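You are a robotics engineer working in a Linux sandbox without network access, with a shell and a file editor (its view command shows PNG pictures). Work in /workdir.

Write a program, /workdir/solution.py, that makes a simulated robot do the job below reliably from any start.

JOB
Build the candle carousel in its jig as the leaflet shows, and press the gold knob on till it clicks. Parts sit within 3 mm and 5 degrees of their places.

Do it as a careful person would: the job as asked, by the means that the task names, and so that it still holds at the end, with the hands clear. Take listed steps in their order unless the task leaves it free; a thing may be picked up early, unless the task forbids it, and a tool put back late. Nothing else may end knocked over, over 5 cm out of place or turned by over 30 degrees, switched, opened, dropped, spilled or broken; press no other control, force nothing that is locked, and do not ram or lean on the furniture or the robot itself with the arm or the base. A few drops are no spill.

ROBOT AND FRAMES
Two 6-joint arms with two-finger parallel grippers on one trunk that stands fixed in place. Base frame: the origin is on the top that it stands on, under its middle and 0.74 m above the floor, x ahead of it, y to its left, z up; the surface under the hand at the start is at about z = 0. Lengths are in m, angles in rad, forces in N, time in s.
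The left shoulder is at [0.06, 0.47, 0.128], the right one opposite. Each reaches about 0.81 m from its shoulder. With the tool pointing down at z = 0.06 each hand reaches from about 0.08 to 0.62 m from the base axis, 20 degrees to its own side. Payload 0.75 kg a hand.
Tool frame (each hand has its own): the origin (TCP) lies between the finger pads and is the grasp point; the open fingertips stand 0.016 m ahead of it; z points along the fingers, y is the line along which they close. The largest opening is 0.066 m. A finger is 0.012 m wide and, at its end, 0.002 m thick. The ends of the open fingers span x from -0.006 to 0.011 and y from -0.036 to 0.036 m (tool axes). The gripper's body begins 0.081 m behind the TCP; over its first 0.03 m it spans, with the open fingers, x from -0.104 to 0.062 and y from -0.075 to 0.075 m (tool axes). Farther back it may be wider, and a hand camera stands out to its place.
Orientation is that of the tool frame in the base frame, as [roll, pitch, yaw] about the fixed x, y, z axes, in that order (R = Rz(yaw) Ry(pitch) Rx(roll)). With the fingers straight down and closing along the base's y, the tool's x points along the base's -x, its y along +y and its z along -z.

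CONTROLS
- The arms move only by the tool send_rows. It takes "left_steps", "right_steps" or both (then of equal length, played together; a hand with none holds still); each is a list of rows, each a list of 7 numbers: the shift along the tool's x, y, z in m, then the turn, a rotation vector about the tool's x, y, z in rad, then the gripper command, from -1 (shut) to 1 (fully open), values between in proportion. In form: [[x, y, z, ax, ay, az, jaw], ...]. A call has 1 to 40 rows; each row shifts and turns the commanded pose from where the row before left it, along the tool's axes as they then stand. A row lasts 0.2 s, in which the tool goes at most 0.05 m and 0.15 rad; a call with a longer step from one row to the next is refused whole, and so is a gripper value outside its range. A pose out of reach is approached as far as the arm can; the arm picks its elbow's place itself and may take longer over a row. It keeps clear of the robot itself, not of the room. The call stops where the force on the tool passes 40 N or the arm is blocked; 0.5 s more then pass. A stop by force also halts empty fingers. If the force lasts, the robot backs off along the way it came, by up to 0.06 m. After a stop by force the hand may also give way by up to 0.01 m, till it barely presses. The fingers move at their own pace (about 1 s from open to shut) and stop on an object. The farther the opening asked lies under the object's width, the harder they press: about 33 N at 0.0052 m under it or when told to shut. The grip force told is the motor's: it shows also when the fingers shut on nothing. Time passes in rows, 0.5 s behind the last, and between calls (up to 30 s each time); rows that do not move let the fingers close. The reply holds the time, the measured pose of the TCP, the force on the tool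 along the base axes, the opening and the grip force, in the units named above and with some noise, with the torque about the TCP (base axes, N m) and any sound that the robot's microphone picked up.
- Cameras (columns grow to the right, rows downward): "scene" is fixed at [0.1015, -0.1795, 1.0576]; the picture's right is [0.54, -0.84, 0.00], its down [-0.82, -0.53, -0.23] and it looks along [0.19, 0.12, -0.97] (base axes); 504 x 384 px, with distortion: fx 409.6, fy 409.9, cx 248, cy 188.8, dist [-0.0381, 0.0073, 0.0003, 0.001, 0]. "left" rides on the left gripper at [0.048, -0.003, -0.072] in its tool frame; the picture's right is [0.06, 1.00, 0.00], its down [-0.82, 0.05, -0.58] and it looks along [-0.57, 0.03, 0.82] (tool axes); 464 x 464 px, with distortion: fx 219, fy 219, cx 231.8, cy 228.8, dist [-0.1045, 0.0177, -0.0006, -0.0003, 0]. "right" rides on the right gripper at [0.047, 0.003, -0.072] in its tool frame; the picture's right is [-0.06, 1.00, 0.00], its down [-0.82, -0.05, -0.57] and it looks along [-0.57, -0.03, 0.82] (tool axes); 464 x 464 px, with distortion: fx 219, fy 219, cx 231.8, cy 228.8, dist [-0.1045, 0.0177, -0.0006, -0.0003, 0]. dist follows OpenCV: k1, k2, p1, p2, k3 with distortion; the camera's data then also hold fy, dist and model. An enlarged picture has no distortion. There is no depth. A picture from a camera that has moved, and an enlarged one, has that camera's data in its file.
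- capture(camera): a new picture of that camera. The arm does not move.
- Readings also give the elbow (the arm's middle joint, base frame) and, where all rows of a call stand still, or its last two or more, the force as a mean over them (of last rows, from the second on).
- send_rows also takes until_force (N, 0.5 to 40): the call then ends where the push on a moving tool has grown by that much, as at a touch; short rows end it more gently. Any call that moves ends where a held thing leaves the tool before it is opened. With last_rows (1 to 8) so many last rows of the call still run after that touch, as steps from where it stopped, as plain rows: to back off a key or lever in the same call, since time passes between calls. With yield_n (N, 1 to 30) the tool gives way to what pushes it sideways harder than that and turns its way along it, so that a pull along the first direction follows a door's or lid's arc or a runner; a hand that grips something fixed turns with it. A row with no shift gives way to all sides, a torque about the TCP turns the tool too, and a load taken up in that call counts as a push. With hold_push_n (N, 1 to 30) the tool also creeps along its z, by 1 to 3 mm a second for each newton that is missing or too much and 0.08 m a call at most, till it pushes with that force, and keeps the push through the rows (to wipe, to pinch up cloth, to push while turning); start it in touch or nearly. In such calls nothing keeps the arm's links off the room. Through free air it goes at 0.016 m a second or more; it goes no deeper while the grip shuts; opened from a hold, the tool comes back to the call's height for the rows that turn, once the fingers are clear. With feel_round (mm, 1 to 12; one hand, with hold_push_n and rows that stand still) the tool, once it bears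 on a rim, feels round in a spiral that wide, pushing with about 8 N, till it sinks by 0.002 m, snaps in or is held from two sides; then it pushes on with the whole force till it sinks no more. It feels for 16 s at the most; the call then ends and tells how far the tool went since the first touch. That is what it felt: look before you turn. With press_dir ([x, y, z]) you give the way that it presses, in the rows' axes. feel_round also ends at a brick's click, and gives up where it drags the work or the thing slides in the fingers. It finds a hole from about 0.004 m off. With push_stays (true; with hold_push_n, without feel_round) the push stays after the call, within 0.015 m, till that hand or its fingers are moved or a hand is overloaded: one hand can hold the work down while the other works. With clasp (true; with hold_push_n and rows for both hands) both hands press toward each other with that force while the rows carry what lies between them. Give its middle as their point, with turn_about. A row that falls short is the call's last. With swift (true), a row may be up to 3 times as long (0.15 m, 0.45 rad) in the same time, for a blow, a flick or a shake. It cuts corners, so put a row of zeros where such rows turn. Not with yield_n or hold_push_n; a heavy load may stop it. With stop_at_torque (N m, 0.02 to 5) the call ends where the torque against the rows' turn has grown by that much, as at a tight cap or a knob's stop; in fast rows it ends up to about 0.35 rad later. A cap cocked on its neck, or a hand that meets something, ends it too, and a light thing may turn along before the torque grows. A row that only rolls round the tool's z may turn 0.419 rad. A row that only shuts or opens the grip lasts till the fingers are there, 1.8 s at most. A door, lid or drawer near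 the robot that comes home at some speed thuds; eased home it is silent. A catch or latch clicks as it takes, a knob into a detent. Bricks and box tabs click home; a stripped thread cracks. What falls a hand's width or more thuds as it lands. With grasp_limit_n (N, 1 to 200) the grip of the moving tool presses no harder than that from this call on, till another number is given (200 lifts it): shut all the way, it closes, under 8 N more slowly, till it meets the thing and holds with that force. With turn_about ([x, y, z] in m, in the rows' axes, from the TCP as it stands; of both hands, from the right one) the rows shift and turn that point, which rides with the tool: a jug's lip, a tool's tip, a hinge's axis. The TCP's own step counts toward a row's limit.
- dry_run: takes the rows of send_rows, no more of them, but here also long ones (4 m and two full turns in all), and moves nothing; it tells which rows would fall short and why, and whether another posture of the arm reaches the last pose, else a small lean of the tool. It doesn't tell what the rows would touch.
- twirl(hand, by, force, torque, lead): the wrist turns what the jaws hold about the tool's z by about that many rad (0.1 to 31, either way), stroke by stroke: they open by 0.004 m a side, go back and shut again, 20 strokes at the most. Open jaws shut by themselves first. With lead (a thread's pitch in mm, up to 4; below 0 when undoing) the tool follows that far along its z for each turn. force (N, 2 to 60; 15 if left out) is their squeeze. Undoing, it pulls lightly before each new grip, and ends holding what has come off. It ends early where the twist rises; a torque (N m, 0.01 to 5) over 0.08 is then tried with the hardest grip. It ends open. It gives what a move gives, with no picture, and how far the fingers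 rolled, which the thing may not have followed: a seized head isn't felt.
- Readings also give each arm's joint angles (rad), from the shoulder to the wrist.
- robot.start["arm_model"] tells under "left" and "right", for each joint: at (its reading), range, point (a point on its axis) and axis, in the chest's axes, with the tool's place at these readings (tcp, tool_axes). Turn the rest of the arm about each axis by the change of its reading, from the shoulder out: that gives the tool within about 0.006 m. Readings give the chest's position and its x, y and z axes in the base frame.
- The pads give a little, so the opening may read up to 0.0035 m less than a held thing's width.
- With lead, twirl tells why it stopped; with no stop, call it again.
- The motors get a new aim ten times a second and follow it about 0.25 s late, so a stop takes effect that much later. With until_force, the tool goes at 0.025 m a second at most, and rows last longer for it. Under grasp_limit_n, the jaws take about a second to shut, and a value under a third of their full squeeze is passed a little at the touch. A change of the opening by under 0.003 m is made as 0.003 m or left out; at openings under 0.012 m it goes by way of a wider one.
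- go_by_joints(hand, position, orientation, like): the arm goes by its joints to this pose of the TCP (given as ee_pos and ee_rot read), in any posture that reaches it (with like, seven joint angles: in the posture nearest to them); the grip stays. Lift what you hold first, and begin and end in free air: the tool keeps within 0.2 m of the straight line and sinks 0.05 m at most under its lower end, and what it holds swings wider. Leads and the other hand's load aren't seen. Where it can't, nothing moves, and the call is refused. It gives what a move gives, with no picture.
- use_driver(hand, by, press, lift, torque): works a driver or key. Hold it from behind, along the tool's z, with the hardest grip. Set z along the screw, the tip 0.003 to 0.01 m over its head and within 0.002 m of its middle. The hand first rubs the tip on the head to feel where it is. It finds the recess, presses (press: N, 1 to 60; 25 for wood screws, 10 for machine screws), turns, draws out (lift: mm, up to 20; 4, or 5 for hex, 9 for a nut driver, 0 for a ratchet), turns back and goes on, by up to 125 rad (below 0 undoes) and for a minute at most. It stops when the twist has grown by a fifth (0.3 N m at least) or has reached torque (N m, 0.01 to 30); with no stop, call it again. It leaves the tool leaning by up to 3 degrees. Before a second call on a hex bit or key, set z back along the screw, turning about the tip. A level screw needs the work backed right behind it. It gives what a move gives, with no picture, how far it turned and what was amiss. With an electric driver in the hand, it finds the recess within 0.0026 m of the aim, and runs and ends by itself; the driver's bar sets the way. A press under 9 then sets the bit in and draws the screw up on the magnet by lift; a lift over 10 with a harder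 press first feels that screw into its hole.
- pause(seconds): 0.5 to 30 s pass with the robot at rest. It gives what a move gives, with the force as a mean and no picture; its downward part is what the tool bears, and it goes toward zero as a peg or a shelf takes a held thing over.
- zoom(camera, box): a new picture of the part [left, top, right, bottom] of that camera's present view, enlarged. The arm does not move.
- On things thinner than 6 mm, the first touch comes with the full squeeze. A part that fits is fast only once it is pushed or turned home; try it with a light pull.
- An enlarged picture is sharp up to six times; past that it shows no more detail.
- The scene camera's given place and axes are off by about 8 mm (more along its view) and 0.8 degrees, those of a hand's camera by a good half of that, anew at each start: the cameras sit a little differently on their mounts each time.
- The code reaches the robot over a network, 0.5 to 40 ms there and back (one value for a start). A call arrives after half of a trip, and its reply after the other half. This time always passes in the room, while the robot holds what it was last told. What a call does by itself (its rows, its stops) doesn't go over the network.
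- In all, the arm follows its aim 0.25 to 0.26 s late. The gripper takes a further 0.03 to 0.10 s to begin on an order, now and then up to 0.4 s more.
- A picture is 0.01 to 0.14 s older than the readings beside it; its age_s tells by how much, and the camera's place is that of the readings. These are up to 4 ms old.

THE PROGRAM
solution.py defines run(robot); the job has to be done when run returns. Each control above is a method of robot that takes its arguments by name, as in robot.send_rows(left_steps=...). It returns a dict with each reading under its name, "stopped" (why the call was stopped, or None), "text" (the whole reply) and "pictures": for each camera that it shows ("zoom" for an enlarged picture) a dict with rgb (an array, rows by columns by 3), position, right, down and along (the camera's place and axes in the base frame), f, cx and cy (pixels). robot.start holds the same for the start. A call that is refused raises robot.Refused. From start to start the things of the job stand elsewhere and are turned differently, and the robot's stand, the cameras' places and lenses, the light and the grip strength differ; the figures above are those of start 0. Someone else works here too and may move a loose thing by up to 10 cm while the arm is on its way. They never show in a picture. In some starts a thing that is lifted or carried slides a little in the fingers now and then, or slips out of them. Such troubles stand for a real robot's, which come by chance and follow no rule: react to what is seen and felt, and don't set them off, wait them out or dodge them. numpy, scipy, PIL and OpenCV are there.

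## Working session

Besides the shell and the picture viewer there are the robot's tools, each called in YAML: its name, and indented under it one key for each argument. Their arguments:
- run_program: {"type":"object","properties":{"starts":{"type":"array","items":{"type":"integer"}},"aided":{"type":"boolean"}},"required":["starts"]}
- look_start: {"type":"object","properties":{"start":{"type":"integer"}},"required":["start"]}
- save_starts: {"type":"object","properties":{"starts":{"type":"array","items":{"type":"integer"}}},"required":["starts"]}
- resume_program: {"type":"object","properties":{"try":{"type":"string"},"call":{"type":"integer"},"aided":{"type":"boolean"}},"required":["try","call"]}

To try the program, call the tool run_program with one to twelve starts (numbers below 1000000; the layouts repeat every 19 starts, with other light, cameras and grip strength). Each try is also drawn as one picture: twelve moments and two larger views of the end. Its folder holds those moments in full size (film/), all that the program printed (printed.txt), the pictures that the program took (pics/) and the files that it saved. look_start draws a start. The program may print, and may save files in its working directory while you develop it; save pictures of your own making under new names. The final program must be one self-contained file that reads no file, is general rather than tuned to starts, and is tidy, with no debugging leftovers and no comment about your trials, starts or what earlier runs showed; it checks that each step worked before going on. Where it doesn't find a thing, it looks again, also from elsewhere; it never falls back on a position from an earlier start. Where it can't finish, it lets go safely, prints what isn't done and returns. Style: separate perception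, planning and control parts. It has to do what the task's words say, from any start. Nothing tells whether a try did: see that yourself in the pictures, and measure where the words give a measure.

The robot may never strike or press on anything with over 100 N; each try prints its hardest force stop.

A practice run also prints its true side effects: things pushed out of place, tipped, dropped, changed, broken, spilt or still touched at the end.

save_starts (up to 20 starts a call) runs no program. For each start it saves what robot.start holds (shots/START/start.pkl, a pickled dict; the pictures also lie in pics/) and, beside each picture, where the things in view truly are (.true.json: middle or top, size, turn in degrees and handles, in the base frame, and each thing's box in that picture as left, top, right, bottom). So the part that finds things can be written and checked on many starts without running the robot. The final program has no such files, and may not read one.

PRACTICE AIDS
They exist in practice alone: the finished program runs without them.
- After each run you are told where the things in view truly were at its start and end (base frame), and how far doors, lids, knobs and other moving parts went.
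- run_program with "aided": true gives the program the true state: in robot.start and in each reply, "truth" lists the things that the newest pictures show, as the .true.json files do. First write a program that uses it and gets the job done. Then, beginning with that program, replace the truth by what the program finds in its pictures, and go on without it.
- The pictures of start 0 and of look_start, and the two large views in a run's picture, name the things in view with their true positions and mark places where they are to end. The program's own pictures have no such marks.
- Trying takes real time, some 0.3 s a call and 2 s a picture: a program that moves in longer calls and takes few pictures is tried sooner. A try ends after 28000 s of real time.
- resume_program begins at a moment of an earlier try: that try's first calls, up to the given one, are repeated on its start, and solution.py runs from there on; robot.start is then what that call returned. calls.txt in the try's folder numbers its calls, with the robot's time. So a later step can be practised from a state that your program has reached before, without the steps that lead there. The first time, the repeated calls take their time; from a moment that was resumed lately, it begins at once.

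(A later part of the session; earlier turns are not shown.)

```bash
cd /workdir; cat src/a_head.py src/b_geom.py src/c_kit.py
```

```text
"""Builds the candle carousel in its jig with two arms.

Geometry    rigid transforms, solids and the shapes of the kit
Perception  fits those shapes to the edges in the camera pictures
Planning    arm kinematics, clearances, grasps and paths
Control     moves the soft arms and learns how they differ from their readings
Assembly    the steps of the leaflet, each one checked before the next
"""
import collections
import copy
import functools
import itertools

import cv2
import numpy as np
from scipy.linalg import block_diag
from scipy.spatial import ConvexHull
from scipy.spatial.transform import Rotation

MM = 1e-3
DEG = np.pi / 180
UP = np.array([0.0, 0.0, 1.0])
# ======================================================================================
# Geometry
# ======================================================================================

def frame(rot=None, pos=(0, 0, 0)):
    out = np.eye(4)
    if rot is not None:
        out[:3, :3] = rot
    out[:3, 3] = pos
    return out


def inverse(pose):
    return frame(pose[:3, :3].T, -pose[:3, :3].T @ pose[:3, 3])


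def apply(pose, points):
    """Many points under one pose, or one point under many poses."""
    return np.asarray(points) @ np.swapaxes(pose[..., :3, :3], -1, -2) + pose[..., :3, 3]


def turn(vector):
    return Rotation.from_rotvec(vector).as_matrix()


def turn_vector(rot):
    return Rotation.from_matrix(rot).as_rotvec()


def about(axis, angle):
    """Rotation matrices about coordinate axis 0, 1 or 2, for one angle or an array."""
    angle = np.asarray(angle, float)
    out = np.zeros(angle.shape + (3, 3))
    i, j = (axis + 1) % 3, (axis + 2) % 3
    out[..., axis, axis] = 1
    out[..., i, i] = out[..., j, j] = np.cos(angle)
    out[..., j, i] = np.sin(angle)
    out[..., i, j] = -np.sin(angle)
    return out


def norm(vector):
    return np.linalg.norm(vector, axis=-1)


def unit(vector):
    return vector / np.maximum(norm(vector), 1e-12)[..., None]


def wrap(angle, period=2 * np.pi):
    return (angle + period / 2) % period - period / 2


def standing(x, y, z=0.0, yaw=0.0):
    return frame(about(2, yaw), (x, y, z))


def shifted(pose, shift):
    return frame(pose[:3, :3], pose[:3, 3] + shift)


def nudged(pose, twist):
    """The pose shifted and turned about its own origin, both along the outer axes."""
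    return frame(turn(twist[3:]) @ pose[:3, :3], pose[:3, 3] + twist[:3])


def twist_between(start, end):
    rot = end[..., :3, :3] @ np.swapaxes(start[..., :3, :3], -1, -2)
    return np.concatenate([end[..., :3, 3] - start[..., :3, 3], turn_vector(rot)], -1)


def yaw_of(pose):
    return np.arctan2(pose[1, 0], pose[0, 0])


def lean_of(pose):
    return np.arccos(np.clip(pose[2, 2], -1, 1))


def swing(start, end):
    """The smallest rotation that takes one unit vector to another."""
    axis = np.cross(start, end)
    return turn(unit(axis) * np.arctan2(norm(axis), start @ end))


# How each surface looks: log brightness, red against green, red and green against blue.
PAINTS = {"table": (0.0, 0.22, 0.42), "wood": (-0.1, 0.24, 0.55), "walnut": (-0.6, 0.33, 0.45),
          "green": (-0.7, -0.45, 0.0), "gold": (-0.3, 0.33, 1.5), "red": (-0.9, 1.2, 0.5),
          "white": (0.1, 0.05, 0.05), "black": (-1.7, 0.05, 0.05), "hole": (-2.0, -0.2, 0.1),
          "steel": (-0.1, 0.03, 0.03), "hand": (-2.0, 0.1, 0.1)}
PAINT = {name: index for index, name in enumerate(PAINTS)}


class Lathe:
    """A solid of revolution about a vertical axis. The profile rows are radius and height
    in mm; they run outward along the underside, up, and inward over the top. A third entry
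    names the paint from there on."""

    def __init__(self, profile, at=(0, 0), traced=True):
        self.at = np.array([at[0], at[1], 0.0]) * MM
        self.rz = np.array([row[:2] for row in profile], float) * MM
        names = itertools.accumulate((row[2:] for row in profile[:-1]), lambda old, new: new or old)
        self.paint = np.array([PAINT[name[0]] for name in names])
        self.step = np.diff(self.rz, axis=0)
        self.normal = unit(self.step[:, ::-1] * (1, -1))
        self.traced = traced

    def edges(self, eye, spacing):
        """Points and tangents along the outline and the creases, as seen from the eye."""
        eye = eye - self.at
        reach, bearing = np.hypot(eye[0], eye[1]), np.arctan2(eye[1], eye[0])
        rz, tangent_rz, angle, around = [], [], [], []
        for k, (step, (nr, nz)) in enumerate(zip(self.step, self.normal)):
            r, z = self.rz[k]
            if abs(nr * r - nz * (eye[2] - z)) < abs(nr) * reach:
                side = np.arccos((nr * r - nz * (eye[2] - z)) / (nr * reach))
                count = int(norm(step) / spacing + 0.8)
                along = self.rz[k] + np.outer((np.arange(count) + 0.5) / max(count, 1), step)
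                rz.append(np.vstack([along, along]))
                angle.append(np.repeat([side, -side], count))
                tangent_rz.append(np.tile(step, (2 * count, 1)))
                around.append(np.zeros(2 * count))
            r, z = self.rz[k + 1]
            if r < 0.4 * MM:
                continue
            pair = self.normal[k:k + 2]
            count = max(8, int(2 * np.pi * r / spacing))
            ring = (np.arange(count) + 0.5) * 2 * np.pi / count
            facing = np.outer(pair[:, 0], reach * np.cos(ring) - r) + pair[:, 1:] * (eye[2] - z) > 0
            sharp = len(pair) == 1 or pair[0] @ pair[1] < 0.6 or self.paint[k] != self.paint[k + 1]
            ring = ring[facing.any(0) if sharp else facing[0] != facing[1]]
            rz.append(np.tile((r, z), (len(ring), 1)))
            angle.append(ring)
            tangent_rz.append(np.zeros((len(ring), 2)))
            around.append(np.ones(len(ring)))
        rz, tangent_rz, around = np.vstack(rz), np.vstack(tangent_rz), np.concatenate(around)
        angle = np.concatenate(angle) + bearing
        c, s = np.cos(angle), np.sin(angle)
        points = np.c_[rz[:, 0] * c, rz[:, 0] * s, rz[:, 1]] + self.at
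        tangents = np.c_[tangent_rz[:, 0] * c - around * s, tangent_rz[:, 0] * s + around * c, tangent_rz[:, 1]]
        return points, unit(tangents)

    def cast(self, eye, rays):
        """Distance along each unit ray to the solid, and the paint and normal met there."""
        depth, paint, normal = np.full(len(rays), np.inf), np.zeros(len(rays), int), np.zeros_like(rays)
        eye = eye - self.at
        flat = np.maximum(norm(rays[:, :2]), 1e-9)
        near = np.abs(eye[0] * rays[:, 1] - eye[1] * rays[:, 0]) / flat < self.rz[:, 0].max() + 1e-5
        if near.any():
            d = rays[near]
            dz = np.where(np.abs(d[:, 2:]) < 1e-4, 1e-4, d[:, 2:])
            t0, dt = (self.rz[:-1, 1] - eye[2]) / dz, self.step[:, 1] / dz
            dd, de = flat[near, None] ** 2, d[:, :2] @ eye[:2, None]
            r0, dr = self.rz[:-1, 0], self.step[:, 0]
            a = dd * dt * dt - dr * dr
            b = (dd * t0 + de) * dt - r0 * dr
            c = (dd * t0 + 2 * de) * t0 + eye[:2] @ eye[:2] - r0 * r0
            root = np.sqrt(np.maximum(b * b - a * c, 0))
            a = np.where(np.abs(a) < 1e-18, 1e-18, a)
            best = np.full(t0.shape, np.inf)
            for u in ((-b - root) / a, (-b + root) / a):
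                t = t0 + u * dt
                best = np.where((root > 0) & (u >= 0) & (u <= 1) & (t > 0) & (t < best), t, best)
            piece = best.argmin(1)
            depth[near], paint[near] = best.min(1), self.paint[piece]
            outward = unit(eye[:2] + d[:, :2] * np.minimum(depth[near], 9)[:, None])
            normal[near] = np.c_[outward * self.normal[piece, :1], self.normal[piece, 1]]
        return depth, paint, normal


class Block:
    """The convex solid spanned by corners given in mm."""

    def __init__(self, corners, paint, traced=True):
        self.corners = np.array(corners, float) * MM
        hull = ConvexHull(self.corners)
        alike = hull.equations[:, :3] @ hull.equations[:, :3].T > 0.9999
        self.planes = hull.equations[np.unique(alike.argmax(1))]
        self.paint, self.traced = PAINT[paint], traced
        self.ribs = []
        for i, (face, others) in enumerate(zip(hull.simplices, hull.neighbors)):
            for k, j in enumerate(others):
                if i < j and not alike[i, j]:
                    self.ribs.append((*self.corners[np.delete(face, k)], hull.equations[[i, j]]))

    def edges(self, eye, spacing):
        points, tangents = [np.zeros((0, 3))], [np.zeros((0, 3))]
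        for start, end, planes in self.ribs:
            facing = planes[:, :3] @ eye + planes[:, 3] > 0
            if facing[0] != facing[1] or (facing[0] and planes[0, :3] @ planes[1, :3] < 0.6):
                count = int(norm(end - start) / spacing + 0.5)
                points.append(start + np.outer((np.arange(count) + 0.5) / max(count, 1), end - start))
                tangents.append(np.tile(unit(end - start), (count, 1)))
        return np.vstack(points), np.vstack(tangents)

    def cast(self, eye, rays):
        slope = rays @ self.planes[:, :3].T
        t = -(self.planes[:, :3] @ eye + self.planes[:, 3]) / np.where(np.abs(slope) < 1e-12, 1e-12, slope)
        entries = np.where(slope < 0, t, -np.inf)
        enter, leave = entries.max(1), np.where(slope >= 0, t, np.inf).min(1)
        depth = np.where((enter < leave) & (enter > 0), enter, np.inf)
        return depth, np.full(len(rays), self.paint), self.planes[entries.argmax(1), :3]


def box(x, y, z, paint, traced=True):
    return Block(list(itertools.product(x, y, z)), paint, traced)


def spot(at, radius, height, paint):
    """A round mark on a level face: a hole or the head of a screw."""
    return Lathe([(radius, height, paint), (radius, height + 0.02), (0, height + 0.02)], at)


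def wedge(near, far, paint, traced=True):
    """The solid between two level rectangles, each given as its x range, y range and height."""
    return Block([(x, y, z) for xs, ys, z in (near, far) for x in xs for y in ys], paint, traced)


class Bulk:
    """The room a thing takes up, as six-sided blocks and as balls (x, y, z, radius). The edges
    of the blocks are among the balls, with no radius."""

    def __init__(self, blocks=(), balls=(), pitch=0.03):
        points = [np.linspace(a, b, int(norm(b - a) / pitch) + 2) for block in blocks for a, b, _ in block.ribs]
        points = np.unique(np.vstack(points + [np.zeros((0, 3))]).round(6), axis=0)
        self.balls = np.vstack([np.pad(points, ((0, 0), (0, 1))), np.reshape(balls, (-1, 4))])
        self.planes = np.array([block.planes for block in blocks]).reshape(-1, 6, 4)

    @staticmethod
    def of(pieces):
        """The union of (bulk, pose) pairs."""
        out = Bulk()
        for bulk, pose in pieces:
            out.balls = np.vstack([out.balls, np.c_[apply(pose, bulk.balls[:, :3]), bulk.balls[:, 3]]])
            out.planes = np.vstack([out.planes, bulk.planes @ inverse(pose)])
        return out


def rod(radius, foot, top):
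    """Balls that fill an upright cylinder given in mm."""
    inset = min(0.6 * radius, (top - foot) / 2)
    heights = np.linspace(foot + inset, top - inset, int((top - foot) / max(radius, 5)) + 1)
    return [np.array([0, 0, z, radius]) * MM for z in heights]


def post(radius, foot, top):
    return [box((-radius, radius), (-radius, radius), (foot, top), "wood")]


def disc(radius, foot, top):
    """Four blocks that make up an octagon."""
    corners = box((-radius, radius), (-0.414 * radius, 0.414 * radius), (foot, top), "wood").corners / MM
    return [Block(corners @ about(2, k * 45 * DEG), "wood") for k in range(4)]
# ======================================================================================
# Geometry: the kit and the hands (mm)
# ======================================================================================

BASE_TOP, WASHER_TOP, PIN_TOP = 22.0, 26.0, 44.0
CUP_PLACES, CUP_FLOOR, CUP_RIM = list(itertools.product((-62, 62), repeat=2)), 23.0, 36.0
PILLAR_PLACES, PILLAR_FOOT, PILLAR_HEAD, PILLAR_TOP = [(0, -70), (0, 70)], 13.0, 138.0, 150.0
RING_PLACES = [(31 * np.cos(a), 31 * np.sin(a)) for a in np.arange(3) * 120 * DEG]
DISC_TOP, RING_RIM, SHAFT_TOP, SPINDLE_TOP = 8.0, 14.0, 141.0, 177.0
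HUB_TOP = 26.0


class Kind:
    """A sort of thing.

    solids, bulk, load   its look, and the room it takes up standing and carried
    count                how many of them the kit has
    mark, paint          a point in it, by whose colour it is looked for
    period               the turn after which it looks the same; 0 if it is round
    levels, lying        how high its foot may stand; its lean and its foot's height when it lies
    heights, tilts       where the pads' middle grips it and how the tool leans, both best first
    widths               its least and greatest width between the fingers
    feet                 the points along its x that meet its seat
    """

    def __init__(self, name, solids, bulk, load=None, count=1, mark=(0, 0, 0), paint="wood", period=0,
                 levels=(0,), lying=None, heights=(), tilts=(), widths=(0, 0), feet=(0,)):
        self.name, self.solids, self.bulk, self.load, self.count = name, solids, bulk, load or bulk, count
        self.mark, self.paint, self.period = np.array(mark) * MM, PAINT[paint], period * DEG
        self.levels, self.lying = np.array(levels) * MM, lying and frame(about(1, lying[0] * DEG), lying[1] * MM * UP)
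        self.heights, self.tilts = np.array(heights) * MM, np.array(tilts) * DEG
        self.least_width, self.width = np.array(widths) * MM
        self.feet = np.outer(feet, (MM, 0, 0))
        self.height = (self.load.balls[:, 2] + self.load.balls[:, 3]).max()
        self.centre = self.height / 2 * UP
        self.radius = norm(self.load.balls[:, :2]).max()
        self.size = 1.1 * np.hypot(self.radius, self.height / 2)


BASE = Kind(
    "base",
    [box((-85, 85), (-85, 85), (4.4, BASE_TOP - 0.5), "green"),
     Lathe([(11.1, BASE_TOP, "gold"), (11.1, WASHER_TOP), (3.85, WASHER_TOP), (3.85, 42.6), (2.3, PIN_TOP), (0, PIN_TOP)]),
     *[Lathe([(16, BASE_TOP, "gold"), (16, CUP_FLOOR), (10.5, CUP_FLOOR), (10.5, CUP_RIM), (7.75, CUP_RIM),
              (7.75, CUP_FLOOR), (0, CUP_FLOOR)], at) for at in CUP_PLACES],
     *[spot(at, 5.25, BASE_TOP - 0.4, "hole") for at in PILLAR_PLACES],
     box((-97, 97), (-97, 97), (0, 4), "walnut", traced=False),
     *[box(*sides, (4, 12), "walnut", traced=False)
       for across in ((86, 97), (-97, -86)) for sides in ((across, (-30, 30)), ((-30, 30), across))]],
    Bulk([box((-85, 85), (-85, 85), (0, BASE_TOP), "green"), box((-97, 97), (-97, 97), (0, 12), "walnut")],
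         [np.array([x, y, 27, 12]) * MM for x, y in CUP_PLACES] + rod(4, BASE_TOP, PIN_TOP), pitch=0.06))

TURNTABLE = Kind(
    "turntable",
    [Lathe([(0, 0, "wood"), (47, 0), (47, DISC_TOP), (9, DISC_TOP), (9, 22), (4, 28), (4, SHAFT_TOP),
            (2.25, SHAFT_TOP, "gold"), (2.25, 175.5), (0.8, SPINDLE_TOP), (0, SPINDLE_TOP)]),
     *[Lathe([(13, DISC_TOP, "wood"), (14.5, DISC_TOP), (14.5, RING_RIM), (11.35, RING_RIM), (11.35, DISC_TOP),
              (10, DISC_TOP)], at) for at in RING_PLACES]],
    Bulk(disc(47, 0, RING_RIM), rod(9, 8, 28) + rod(4, 28, SHAFT_TOP) + rod(2.6, SHAFT_TOP, SPINDLE_TOP), pitch=0.1),
    Bulk(disc(47, 0, RING_RIM) + post(4, RING_RIM, SPINDLE_TOP)),
    mark=(0, 0, 160), paint="gold", period=120, lying=(105, 47.5),
    heights=(118,), tilts=(45, 55, 35, 62), widths=(8, 8))

SNOWMAN = Kind(
    "snowman",
    [Lathe([(0, 0, "white"), (11, 0), (11, 9.4), (12.85, 14.9), (12.7, 19.9), (11.25, 23.3), (8.9, 27, "red"), (10.1, 27),
            (10.1, 31), (9.1, 31, "white"), (10, 35.5), (9.1, 39), (7.3, 42, "black"), (10.5, 42), (10.5, 44),
            (7.15, 44), (7.15, 55), (6.2, 56), (0, 56)])],
    Bulk([], rod(12.9, 0, 27) + rod(10.5, 27, 44) + rod(7.5, 44, 56)),
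    Bulk(post(11.5, 0, 44) + post(7, 44, 56)),
    count=3, mark=(0, 0, 48), paint="black", lying=(95, 14.4),
    heights=(35, 43), tilts=(45, 38, 52, 30, 20), widths=(18, 21))

CANDLE = Kind(
    "candle",
    [Lathe([(0, 0, "red"), (6.7, 0), (7.5, 1), (7.5, 58), (3, 66), (0, 66)])],
    Bulk([], rod(7.5, 0, 58) + rod(3, 58, 66)), Bulk(post(7, 0, 66)),
    count=4, mark=(0, 0, 45), paint="red", levels=(4,), lying=(90, 7.5),
    heights=(38, 48), tilts=(35, 42, 28, 20, 50, 13), widths=(15, 15))

PILLAR = Kind(
    "pillar",
    [Lathe([(0, 0, "wood"), (4.4, 0), (5, 0.6), (5, PILLAR_FOOT), (11, PILLAR_FOOT), (11, 23.8), (8.2, 28.8),
            (11.1, 40.1), (7.6, 52.1), (8.8, 77.9), (9.05, 86.8), (8.95, 112.8), (7, 120.7), (11, 127),
            (11, PILLAR_HEAD), (4, PILLAR_HEAD), (4, 148.8), (2.8, PILLAR_TOP), (0, PILLAR_TOP)])],
    Bulk([], rod(11.4, PILLAR_FOOT, PILLAR_HEAD) + rod(4.2, PILLAR_HEAD, PILLAR_TOP)),
    Bulk(post(4.5, 0, PILLAR_FOOT) + post(10.5, PILLAR_FOOT, PILLAR_HEAD) + post(4, PILLAR_HEAD, PILLAR_TOP)),
    count=2, mark=(0, 0, 132), levels=(6,), lying=(90, 11),
    heights=(106, 133), tilts=(42, 50, 35, 57, 28), widths=(18, 22))

BAR = Kind(
    "bar",
    [box((-86, 86), (-13, 13), (0, 12), "green"), *[spot((x, 0), 4.4, 12, "hole") for x in (-70, 0, 70)]],
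    Bulk([box((-86, 86), (-13, 13), (0, 12), "green")]),
    mark=(0, 8.5, 12), paint="green", period=180, levels=(0, 10),
    heights=(12,), tilts=(30, 37, 23, 15, 5), widths=(26, 26), feet=(-70, 0, 70))

FAN = Kind(
    "fan",
    [Lathe([(0, 0, "red"), (15.9, 0), (15.9, 24.9), (14.8, HUB_TOP), (2.6, HUB_TOP, "hole"), (0, HUB_TOP)])],
    Bulk(disc(80, 2, 15) + post(12, 0, HUB_TOP - 4)), Bulk(disc(80, 2, 15) + post(14, 0, HUB_TOP)),
    mark=(0, 8, 24), paint="red",
    heights=(25.5,), tilts=(35, 42, 27, 18, 8), widths=(32, 32))

KNOB = Kind(
    "knob",
    [Lathe([(0, 0, "gold"), (10, 0), (10, 11.2), (4.7, 17), (7.8, 21.2), (7.8, 24.6), (6.6, 27.2), (1, 36), (0, 36)])],
    Bulk([], rod(10.5, 0, 14) + rod(8, 14, 36)), Bulk(post(9.5, 0, 36)),
    mark=(0, 0, 10), paint="gold", lying=(95, 10.7),
    heights=(12,), tilts=(35, 42, 27, 18, 8), widths=(20, 20))

KIT = [BAR, TURNTABLE, FAN, PILLAR, SNOWMAN, CANDLE, KNOB]    # the larger parts first

# The stretch of a rack around one of the parts that stand in it.
RACK = Kind("rack", [box((-33, 33), (-17, 17), (0, 20), "walnut")], Bulk([box((-33, 33), (-18, 18), (0, 21), "walnut")]))

LEAFLET = Kind(
    "leaflet",
    [Block([(x + d, y, z) for x, z in ((-96, 0), (80, 262)) for y in (-210, 210) for d in (0, 2)], "white")],
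    Bulk([wedge(((-97, 97), (-210, 210), 0), ((78, 97), (-210, 210), 265), "white")]),
    mark=(-90, 0, 9), paint="white")

# Kept clear till it is known where the leaflet stands.
FAR_END = Kind("far end", [], Bulk([box((620, 900), (-900, 900), (0, 280), "white")], pitch=9))

PAD = np.array([3.0, 0.0, 8.0]) * MM    # the middle of the pads in the tool frame
PALM = [box((-27, 27), (-76, 76), (-100, -70), "hand", False), box((27, 62), (-14, 14), (-96, -70), "hand", False),
        box((-118, -37), (-25, 25), (-138, -94), "hand", False), box((-37, 20), (-34, 34), (-220, -100), "hand", False)]
FOREARM_BLOCK = box((-30, 325), (-33, 33), (-28, 28), "hand", False)
FOREARM_BULK = Bulk([FOREARM_BLOCK], pitch=0.06)
TURRET = Bulk([box((-85, 85), (-85, 85), (-128, 45), "hand")], pitch=0.06)
SIDE_BOUND, FAR_BOUND = 575, 770    # walls may stand right beyond the arms' feet and the leaflet
BOUNDS = Bulk([box((-900, 1500), side * np.array([SIDE_BOUND, 1500]), (-100, 1500), "white") for side in (1, -1)]
              + [box((FAR_BOUND, 1500), (-1500, 1500), (-100, 1500), "white")], pitch=9)
POLE = Bulk([box((-55, 55), (-55, 55), (0, 40), "hand"), box((-28, 28), (-28, 28), (0, 800), "hand")], pitch=0.04)


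@functools.cache
def fingers(opening):
    """The solids of both fingers for an opening in mm."""
    solids = []
    for side in (1, -1):
        tip, middle, root = (((x0, x1), side * (opening / 2 + np.array([y0, y1])), z) for x0, x1, y0, y1, z in
                             ((-1.2, 8.8, -0.13, 1.53, 15.3), (-10.9, 14, 2.6, 14.1, -12), (-27, 27, 5, 29, -52)))
        solids += [wedge(tip, middle, "hand"), wedge(middle, root, "hand", False),
                   box(root[0], root[1], (-70, -52), "hand", False)]
    return solids


@functools.cache
def hand_bulk(opening):
    return Bulk(fingers(opening) + PALM, pitch=0.045)
```

```bash
cd /workdir; cat src/d_vision.py
```

```text
# ======================================================================================
# Perception
# ======================================================================================

TABLE = ((0.02, 0.68), (-0.58, 0.58))    # the part of the table that the arms work over
SHADE = 0.35    # weight of brightness against colour
LOOKS = np.array(list(PAINTS.values())) * (SHADE, 1, 1)


class Body:
    """Solids with a pose. A fit leaves how many of its edge points should show, its support
    (the share of them that the pictures bear out) and its spread (the covariance of its pose)."""

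    def __init__(self, solids, pose):
        self.solids, self.pose = solids, pose
        self.showing, self.support, self.spread = 0.0, 0.0, None


class Part(Body):
    def __init__(self, kind, pose, seat=None):
        super().__init__(kind.solids, pose)
        self.kind, self.seat = kind, seat

    def point(self, height):
        return apply(self.pose, height * UP)

    @property
    def middle(self):
        return apply(self.pose, self.kind.centre)

    @property
    def upright(self):
        return lean_of(self.pose) < 4 * DEG

    def aligned(self, other):
        """Its pose; a round part's is turned about its axis to be most like the other pose."""
        if self.kind is BAR:
            return self.pose
        return frame(swing(other[:3, 2], self.pose[:3, 2]) @ other[:3, :3], self.pose[:3, 3])


def doubt(shift, turning):
    """Six standard deviations of a pose, from mm and degrees."""
    return np.r_[np.broadcast_to(shift, 3) * MM, np.broadcast_to(turning, 3) * DEG]


def firmness(doubts, axes=np.eye(3)):
    """The inverse covariance of a pose whose doubts hold along the given axes."""
    axes = np.kron(np.eye(2), axes)
    return doubts if doubts.ndim == 2 else axes @ np.diag(doubts ** -2.0) @ axes.T


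def resting_doubt(part):
    """How a loose part's pose may be off. Racks and the bar's rest lift and tip their parts,
    and what has fallen may lean on anything."""
    if part.kind is BAR or not part.upright:
        return doubt((12, 12, 4), (4, 4, 8))
    if part.kind in (CANDLE, PILLAR):
        return doubt((12, 12, 2), 1.5)
    return doubt((12, 12, 1), (0.4, 0.4, 8))


class View:
    """One picture. Its lens is a body, which several views from one place can share; the
    riders are bodies that hide things in this view alone."""

    def __init__(self, picture, lens, riders=()):
        self.lens, self.riders = lens, list(riders)
        self.rgb = np.asarray(picture["rgb"], np.float32)
        self.size = np.array(self.rgb.shape[1::-1])
        self.focal = np.array([picture["f"], picture.get("fy", picture["f"])], float)
        self.centre = np.array([picture["cx"], picture["cy"]], float)
        self.dist = np.asarray(picture.get("dist", np.zeros(5)), float)
        self.cache = {}

    def project(self, points):
        """Pixels and depths of points of the room."""
        local = apply(inverse(self.lens.pose), points)
        depth = local[..., 2]
        xy = np.clip(local[..., :2] / np.maximum(depth, 1e-4)[..., None], -2, 2)
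        return self.distort(xy) * self.focal + self.centre, depth

    def distort(self, xy):
        k1, k2, p1, p2, _ = self.dist
        x, y = xy[..., 0], xy[..., 1]
        r2 = x * x + y * y
        gain = 1 + k1 * r2 + k2 * r2 * r2
        return np.stack([x * gain + 2 * p1 * x * y + p2 * (r2 + 2 * x * x),
                         y * gain + 2 * p2 * x * y + p1 * (r2 + 2 * y * y)], -1)

    def rays(self, pixels):
        seen = (np.asarray(pixels, float) - self.centre) / self.focal
        xy = seen.copy()
        for _ in range(8 if self.dist.any() else 0):
            xy += seen - self.distort(xy)
        return unit(np.concatenate([xy, np.ones_like(xy[..., :1])], -1)) @ self.lens.pose[:3, :3].T

    @property
    def eye(self):
        return self.lens.pose[:3, 3]

    def on_level(self, pixels, height):
        """Where the pixels' rays meet a level plane."""
        rays = self.rays(pixels)
        return self.eye + rays * ((height - self.eye[2]) / np.minimum(rays[..., 2:], -1e-3))

    def inside(self, pixels, margin=0):
        return ((pixels >= margin) & (pixels <= self.size - 1 - margin)).all(-1)

    def looks(self, blur=0.8):
        """The picture in the terms of LOOKS, in which exposure and colour cast only add a constant."""
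        if blur not in self.cache:
            log = np.log(cv2.GaussianBlur(self.rgb, (0, 0), blur) + 8)
            r, g, b = log[..., 0], log[..., 1], log[..., 2]
            self.cache[blur] = np.dstack([SHADE * (r + g) / 2, r - g, (r + g) / 2 - b]).astype(np.float32)
        return self.cache[blur]


def sample(image, pixels):
    pixels = pixels.astype(np.float32)
    return cv2.remap(image, pixels[..., 0], pixels[..., 1], cv2.INTER_LINEAR, borderMode=cv2.BORDER_REPLICATE)


def cast(bodies, eye, rays):
    """Depth, paint, shade and body index of what each ray meets first; the table if nothing.
    The light comes from above, so a face is the darker the less it looks up."""
    depth = np.where(rays[:, 2] < 0, (eye[2] + 2 * MM) / np.maximum(-rays[:, 2], 1e-6), np.inf)
    paint, shade, owner = np.zeros(len(rays), int), np.zeros(len(rays)), np.full(len(rays), -1)
    for index, body in enumerate(bodies):
        local_eye, local_rays = apply(inverse(body.pose), eye), rays @ body.pose[:3, :3]
        for solid in body.solids:
            d, p, normal = solid.cast(local_eye, local_rays)
            nearer = d < depth
            depth[nearer], paint[nearer], owner[nearer] = d[nearer], p[nearer], index
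            shade[nearer] = 0.5 * (normal[nearer] @ body.pose[2, :3] - 1)
    return depth, paint, shade, owner


class Trace:
    """The visible edges of one body in one view, and the change of colour expected across them."""

    def __init__(self, view, body, scene, pitch=5.0):
        self.view, self.body = view, body
        eye = apply(inverse(body.pose), view.eye)
        spacing = pitch * max(norm(eye), 0.08) / view.focal[0]
        pieces = [solid.edges(eye, spacing) for solid in body.solids if solid.traced]
        self.points, self.tangents = (np.vstack(part) for part in zip(*pieces))
        self.update()
        self.keep(view.inside(self.pixels, 3) & (self.depth > 0.02))
        scene = [other for other in scene if other is not body] + [body] + view.riders
        offset = apply(body.pose, self.points) - view.eye
        self.keep(cast(scene, view.eye, unit(offset))[0] > norm(offset) - 0.3 * MM)
        count = len(self.points)
        sides = np.vstack([self.pixels + side * self.normals for side in (-2.0, -0.5, 0.5, 2.0)])
        paint, shade, owner = (part.reshape(4, count) for part in cast(scene, view.eye, view.rays(sides))[1:])
        looks = LOOKS[paint] + shade[..., None] * (SHADE, 0, 0)
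        change = looks[3] - looks[0]
        self.plain = norm(change) < 0.1
        self.faint = self.plain | (norm(change[:, 1:]) < 0.17) & (norm(change) < 0.3)
        self.change = unit(np.where(self.faint[:, None], change * (1, 0, 0), change))
        clean = (norm(looks[0] - looks[1]) < 0.12) & (norm(looks[2] - looks[3]) < 0.12)
        self.keep(clean & (owner == scene.index(body)).any(0) & (looks[[0, 3], :, 0].max(0) > -1.5 * SHADE))

    def keep(self, chosen):
        for name, value in vars(self).items():
            if isinstance(value, np.ndarray):
                setattr(self, name, value[chosen])

    def update(self):
        points = apply(self.body.pose, self.points)
        self.pixels, self.depth = self.view.project(points)
        along = self.view.project(points + 1e-4 * self.tangents @ self.body.pose[:3, :3].T)[0] - self.pixels
        self.normals = unit(along)[:, ::-1] * (1, -1)

    def worth(self):
        return np.where(self.plain, 0.2, np.where(self.faint, 0.6, 1.0))

    def response(self, slope):
        """How strongly slopes of the looks (edge, place, 3) agree with the expected change."""
        return np.where(self.plain[:, None], np.abs(slope[..., 0]), np.einsum("nsc,nc->ns", slope, self.change))

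    def search(self, reach):
        """Finds each edge in the picture within reach pixels along its normal."""
        self.update()
        coarse = 2 if reach > 9 else 1
        steps = np.arange(-reach - coarse, reach + 1.01 * coarse, 0.5 * coarse)
        line = self.pixels[:, None] + steps[:, None] * self.normals[:, None]
        along = 1.2 * coarse * (self.normals[:, ::-1] * (1, -1))[:, None]
        looks = sum(sample(self.view.looks(0.8 * coarse), line + side * along) for side in (-1, 0, 1)) / 3
        strength = self.response(looks[:, 3:-1] - looks[:, 1:-3])
        steps = steps[2:-2]
        peak = (strength >= np.roll(strength, 1, 1)) & (strength >= np.roll(strength, -1, 1))
        peak[:, [0, -1]] = False
        liking = np.where(peak, np.maximum(strength, 0) * np.exp(-(steps / reach) ** 2), 0)
        best = liking.argmax(1)
        rows = np.arange(len(best))
        strength = strength[rows, best] * (liking[rows, best] > 0)
        self.found = self.pixels + steps[best, None] * self.normals
        self.found += self.centre_on_edge()[:, None] * self.normals
        self.weight = np.clip(strength / np.where(self.faint, 0.02, 0.05) - 0.3, 0, 1) * self.view.inside(self.found, 2)
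        self.weight *= self.worth() / np.where(self.faint, coarse ** 2, 1)

    def centre_on_edge(self):
        """The offset from the found places to where the colour is halfway across the edge."""
        steps = np.arange(-2.5, 2.51, 0.5)
        line = self.found[:, None] + steps[:, None] * self.normals[:, None]
        along = 1.2 * (self.normals[:, ::-1] * (1, -1))[:, None]
        colour = sum(sample(self.view.rgb, line + side * along) for side in (-1, 0, 1))
        across = unit(colour[:, -3] - colour[:, 2])
        rise = np.maximum(np.einsum("nsc,nc->ns", np.diff(colour, axis=1), across), 0) ** 2
        middles = steps[1:] - 0.25
        rise *= np.exp(-(middles / 2.2) ** 4)
        return rise @ middles / (rise.sum(1) + 1e-6)

    def misses(self):
        """Distance in pixels from each edge to where it was found, and its slope per metre."""
        points = apply(self.body.pose, self.points)
        pixels = self.view.project(points)[0]
        slopes = [((self.view.project(points + 1e-5 * axis)[0] - pixels) * self.normals).sum(1) for axis in np.eye(3)]
        return ((self.found - pixels) * self.normals).sum(1), np.stack(slopes, 1) / 1e-5, points

    def met(self):
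        """Which edges were found where they are expected."""
        return np.abs(self.misses()[0]) < np.clip(0.35 * MM / self.depth * self.view.focal[0], 1.3, 1.8)

    def agreement(self, shifts, blur):
        """For each shift in pixels, the share of the edges that the picture bears out."""
        key = ("slopes", blur)
        if key not in self.view.cache:
            looks = self.view.looks(blur)
            slopes = [cv2.Sobel(looks, cv2.CV_32F, dx, 1 - dx, scale=(blur + 0.6) / 8) for dx in (1, 0)]
            self.view.cache[key] = np.pad(np.dstack(slopes), ((1, 1), (1, 1), (0, 0)))
        index = np.rint(self.pixels[:, None] + shifts).astype(int) + 1
        slopes = self.view.cache[key][np.clip(index[..., 1], 0, self.view.size[1] + 1),
                                      np.clip(index[..., 0], 0, self.view.size[0] + 1)]
        nx, ny = self.normals.T[:, :, None, None].astype(np.float32)
        across = self.response(slopes[..., :3] * nx + slopes[..., 3:] * ny)
        along = np.abs(self.response(slopes[..., 3:] * nx - slopes[..., :3] * ny))
        floor = np.where(self.faint, 0.008, 0.03)[:, None]
        merit = np.clip((across - along) / (np.abs(across) + along + floor), -0.3, 1)
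        return self.worth() @ merit / max(self.worth().sum(), 1)


def slide(view, body, scene, reach):
    """The shift in pixels, up to reach, at which the body's edges fit best, and how well."""
    trace = Trace(view, body, scene, pitch=7.0)
    if len(trace.points) < 8:
        return np.zeros(2), 0.0
    trace.keep(np.linspace(0, len(trace.points) - 1, min(len(trace.points), 160)).astype(int))
    best, step = np.zeros(2), max(1.0, reach / 14)
    while True:
        span = np.arange(-np.ceil(reach / step), np.ceil(reach / step) + 0.1) * step
        shifts = best + np.stack(np.meshgrid(span, span), -1).reshape(-1, 2)
        score = trace.agreement(shifts, max(1.0, round(step * 0.7)))
        best = shifts[score.argmax()]
        if step <= 1:
            return best, score.max()
        reach, step = 1.5 * step, max(1.0, step / 3)


def likelihoods(views, part, poses, scene, blur, most=240):
    """For poses near the part's own: the share of its edges that the views would bear out."""
    total, worth = np.zeros(len(poses)), 3.0
    for view in views:
        trace = Trace(view, part, scene)
        if len(trace.points):
            trace.keep(np.linspace(0, len(trace.points) - 1, min(len(trace.points), most)).astype(int))
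            points = np.einsum("mij,nj->nmi", poses[:, :3, :3], trace.points) + poses[:, :3, 3]
            total += trace.agreement(view.project(points)[0] - trace.pixels[:, None], blur) * trace.worth().sum()
            worth += trace.worth().sum()
    return total / worth


def fit(views, scene, doubts, reaches, anchors=(), expected=None):
    """Moves the bodies and lenses that have doubts, from where they are expected, till their
    edges and those of the anchors lie on the edges in the pictures."""
    slot = {body: slice(6 * i, 6 * i + 6) for i, body in enumerate(doubts)}
    expected = {body: (expected or {}).get(body, body.pose) for body in doubts}
    shown = [body for body in [*doubts, *anchors] if body.solids]
    for reach in reaches:
        traces = [Trace(view, body, scene) for view in views for body in shown]
        traces = [trace for trace in traces if len(trace.points)]
        for trace in traces:
            trace.search(reach)
        for scale in (reach / 1.5, reach / 2.5, max(reach / 4, 0.6)):
            stiffness = block_diag(*map(firmness, doubts.values()))
            pull = stiffness @ np.concatenate([twist_between(body.pose, expected[body]) for body in doubts])
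            for trace in traces:
                miss, slope, points = trace.misses()
                weight = trace.weight / (1 + (miss / scale) ** 2) ** 2 / np.clip(scale, 0.7, 3) ** 2
                rows = np.zeros((len(miss), len(pull)))
                for body, sign in ((trace.body, 1), (trace.view.lens, -1)):
                    if body in doubts:
                        rows[:, slot[body]] = sign * np.c_[slope, np.cross(points - body.pose[:3, 3], slope)]
                stiffness += rows.T @ (rows * weight[:, None])
                pull += rows.T @ (miss * weight)
            spread = np.linalg.inv(stiffness)
            for body in doubts:
                body.pose = nudged(body.pose, (spread @ pull)[slot[body]])
                body.spread = spread[slot[body], slot[body]]
    for body in [*doubts, *anchors]:
        own = [trace for trace in traces if body in (trace.body, trace.view.lens)]
        body.showing = sum(trace.worth().sum() for trace in own)
        body.support = sum(trace.weight @ trace.met() for trace in own) / (body.showing + 3)
    return traces


def best_fit(part, starts, doubts, fitting):
    """Runs a fit of the bodies that have doubts once for each of the part's starting poses,
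    and keeps the result in which the part has the most support."""
    before, results = {body: body.pose for body in doubts}, []
    for start in starts:
        for body, pose in before.items():
            body.pose = pose
        part.pose = start
        fitting()
        results.append({body: vars(body).copy() for body in doubts})
    for body, state in max(results, key=lambda result: result[part]["support"]).items():
        vars(body).update(state)


def peaks(kind, poses, scores, apart):
    """The numbers of the poses that score best, best first, no two closer than given."""
    outline = np.array([(0, 0, 0), (0, 0, kind.height), *kind.feet[::2] * 0.5])
    points = np.einsum("mij,nj->mni", poses[:, :3, :3], outline) + poses[:, None, :3, 3]
    left = np.argsort(-scores)
    while len(left):
        yield left[0]
        left = left[norm(points[left] - points[left[0]]).max(1) > apart]


def table_grid(pitch, height=0.0):
    x, y = np.meshgrid(np.arange(*TABLE[0], pitch), np.arange(*TABLE[1], pitch))
    return np.dstack([x, y, np.full(x.shape, height)])


def on_table(view, height, pitch):
    """A grid of places over the table, what the view shows there, and where it shows anything."""
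    places = table_grid(pitch, height)
    pixels, depth = view.project(places)
    return places, sample(view.looks(), pixels), view.inside(pixels) & (depth > 0.05)


def green_patch(view):
    """The middle of the largest green patch that is broad enough for the base; or None."""
    places, looks, seen = on_table(view, BASE_TOP * MM, 3 * MM)
    green = (seen & (looks[..., 1] < -0.1) & (looks[..., 0] > SHADE * 3.3)).astype(np.uint8)
    for operation, size in ((cv2.MORPH_CLOSE, 9), (cv2.MORPH_OPEN, 19)):
        green = cv2.morphologyEx(green, operation, cv2.getStructuringElement(cv2.MORPH_ELLIPSE, (size, size)))
    count, labels, stats, _ = cv2.connectedComponentsWithStats(green)
    if count < 2:
        return None
    return places[labels == 1 + stats[1:, cv2.CC_STAT_AREA].argmax()].mean(0) * (1, 1, 0)


def best_place(view, kind, poses, scene, reach):
    """Of the given poses, each slid over the table by up to reach metres, the one whose edges
    fit the view best; with its score."""
    found = []
    for pose in poses:
        middle = apply(pose, kind.centre)
        pixel, depth = view.project(middle)
        shift, score = slide(view, Part(kind, pose), scene, reach / max(depth, 0.05) * view.focal[0])
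        found.append((shifted(pose, view.on_level(pixel + shift, middle[2]) - middle), score))
    return max(found, key=lambda pair: pair[1])


def fit_base(view, middle):
    """Fits the view's lens, which may be far off, to a base that stands near the middle."""
    given, fits = view.lens.pose, []
    pose = best_place(view, BASE, [standing(*middle, yaw) for yaw in np.arange(0, 90, 9) * DEG], [], 0.04)[0]
    for quarter in (0, 1):
        base, view.lens = Part(BASE, pose @ standing(0, 0, 0, quarter * np.pi / 2)), Body([], given)
        fit([view], [base], {view.lens: doubt(20, 4)}, (14, 10, 6, 4, 3, 2), [base])
        fits.append((base, view.lens))
    return max(fits, key=lambda pair: pair[0].support)
```

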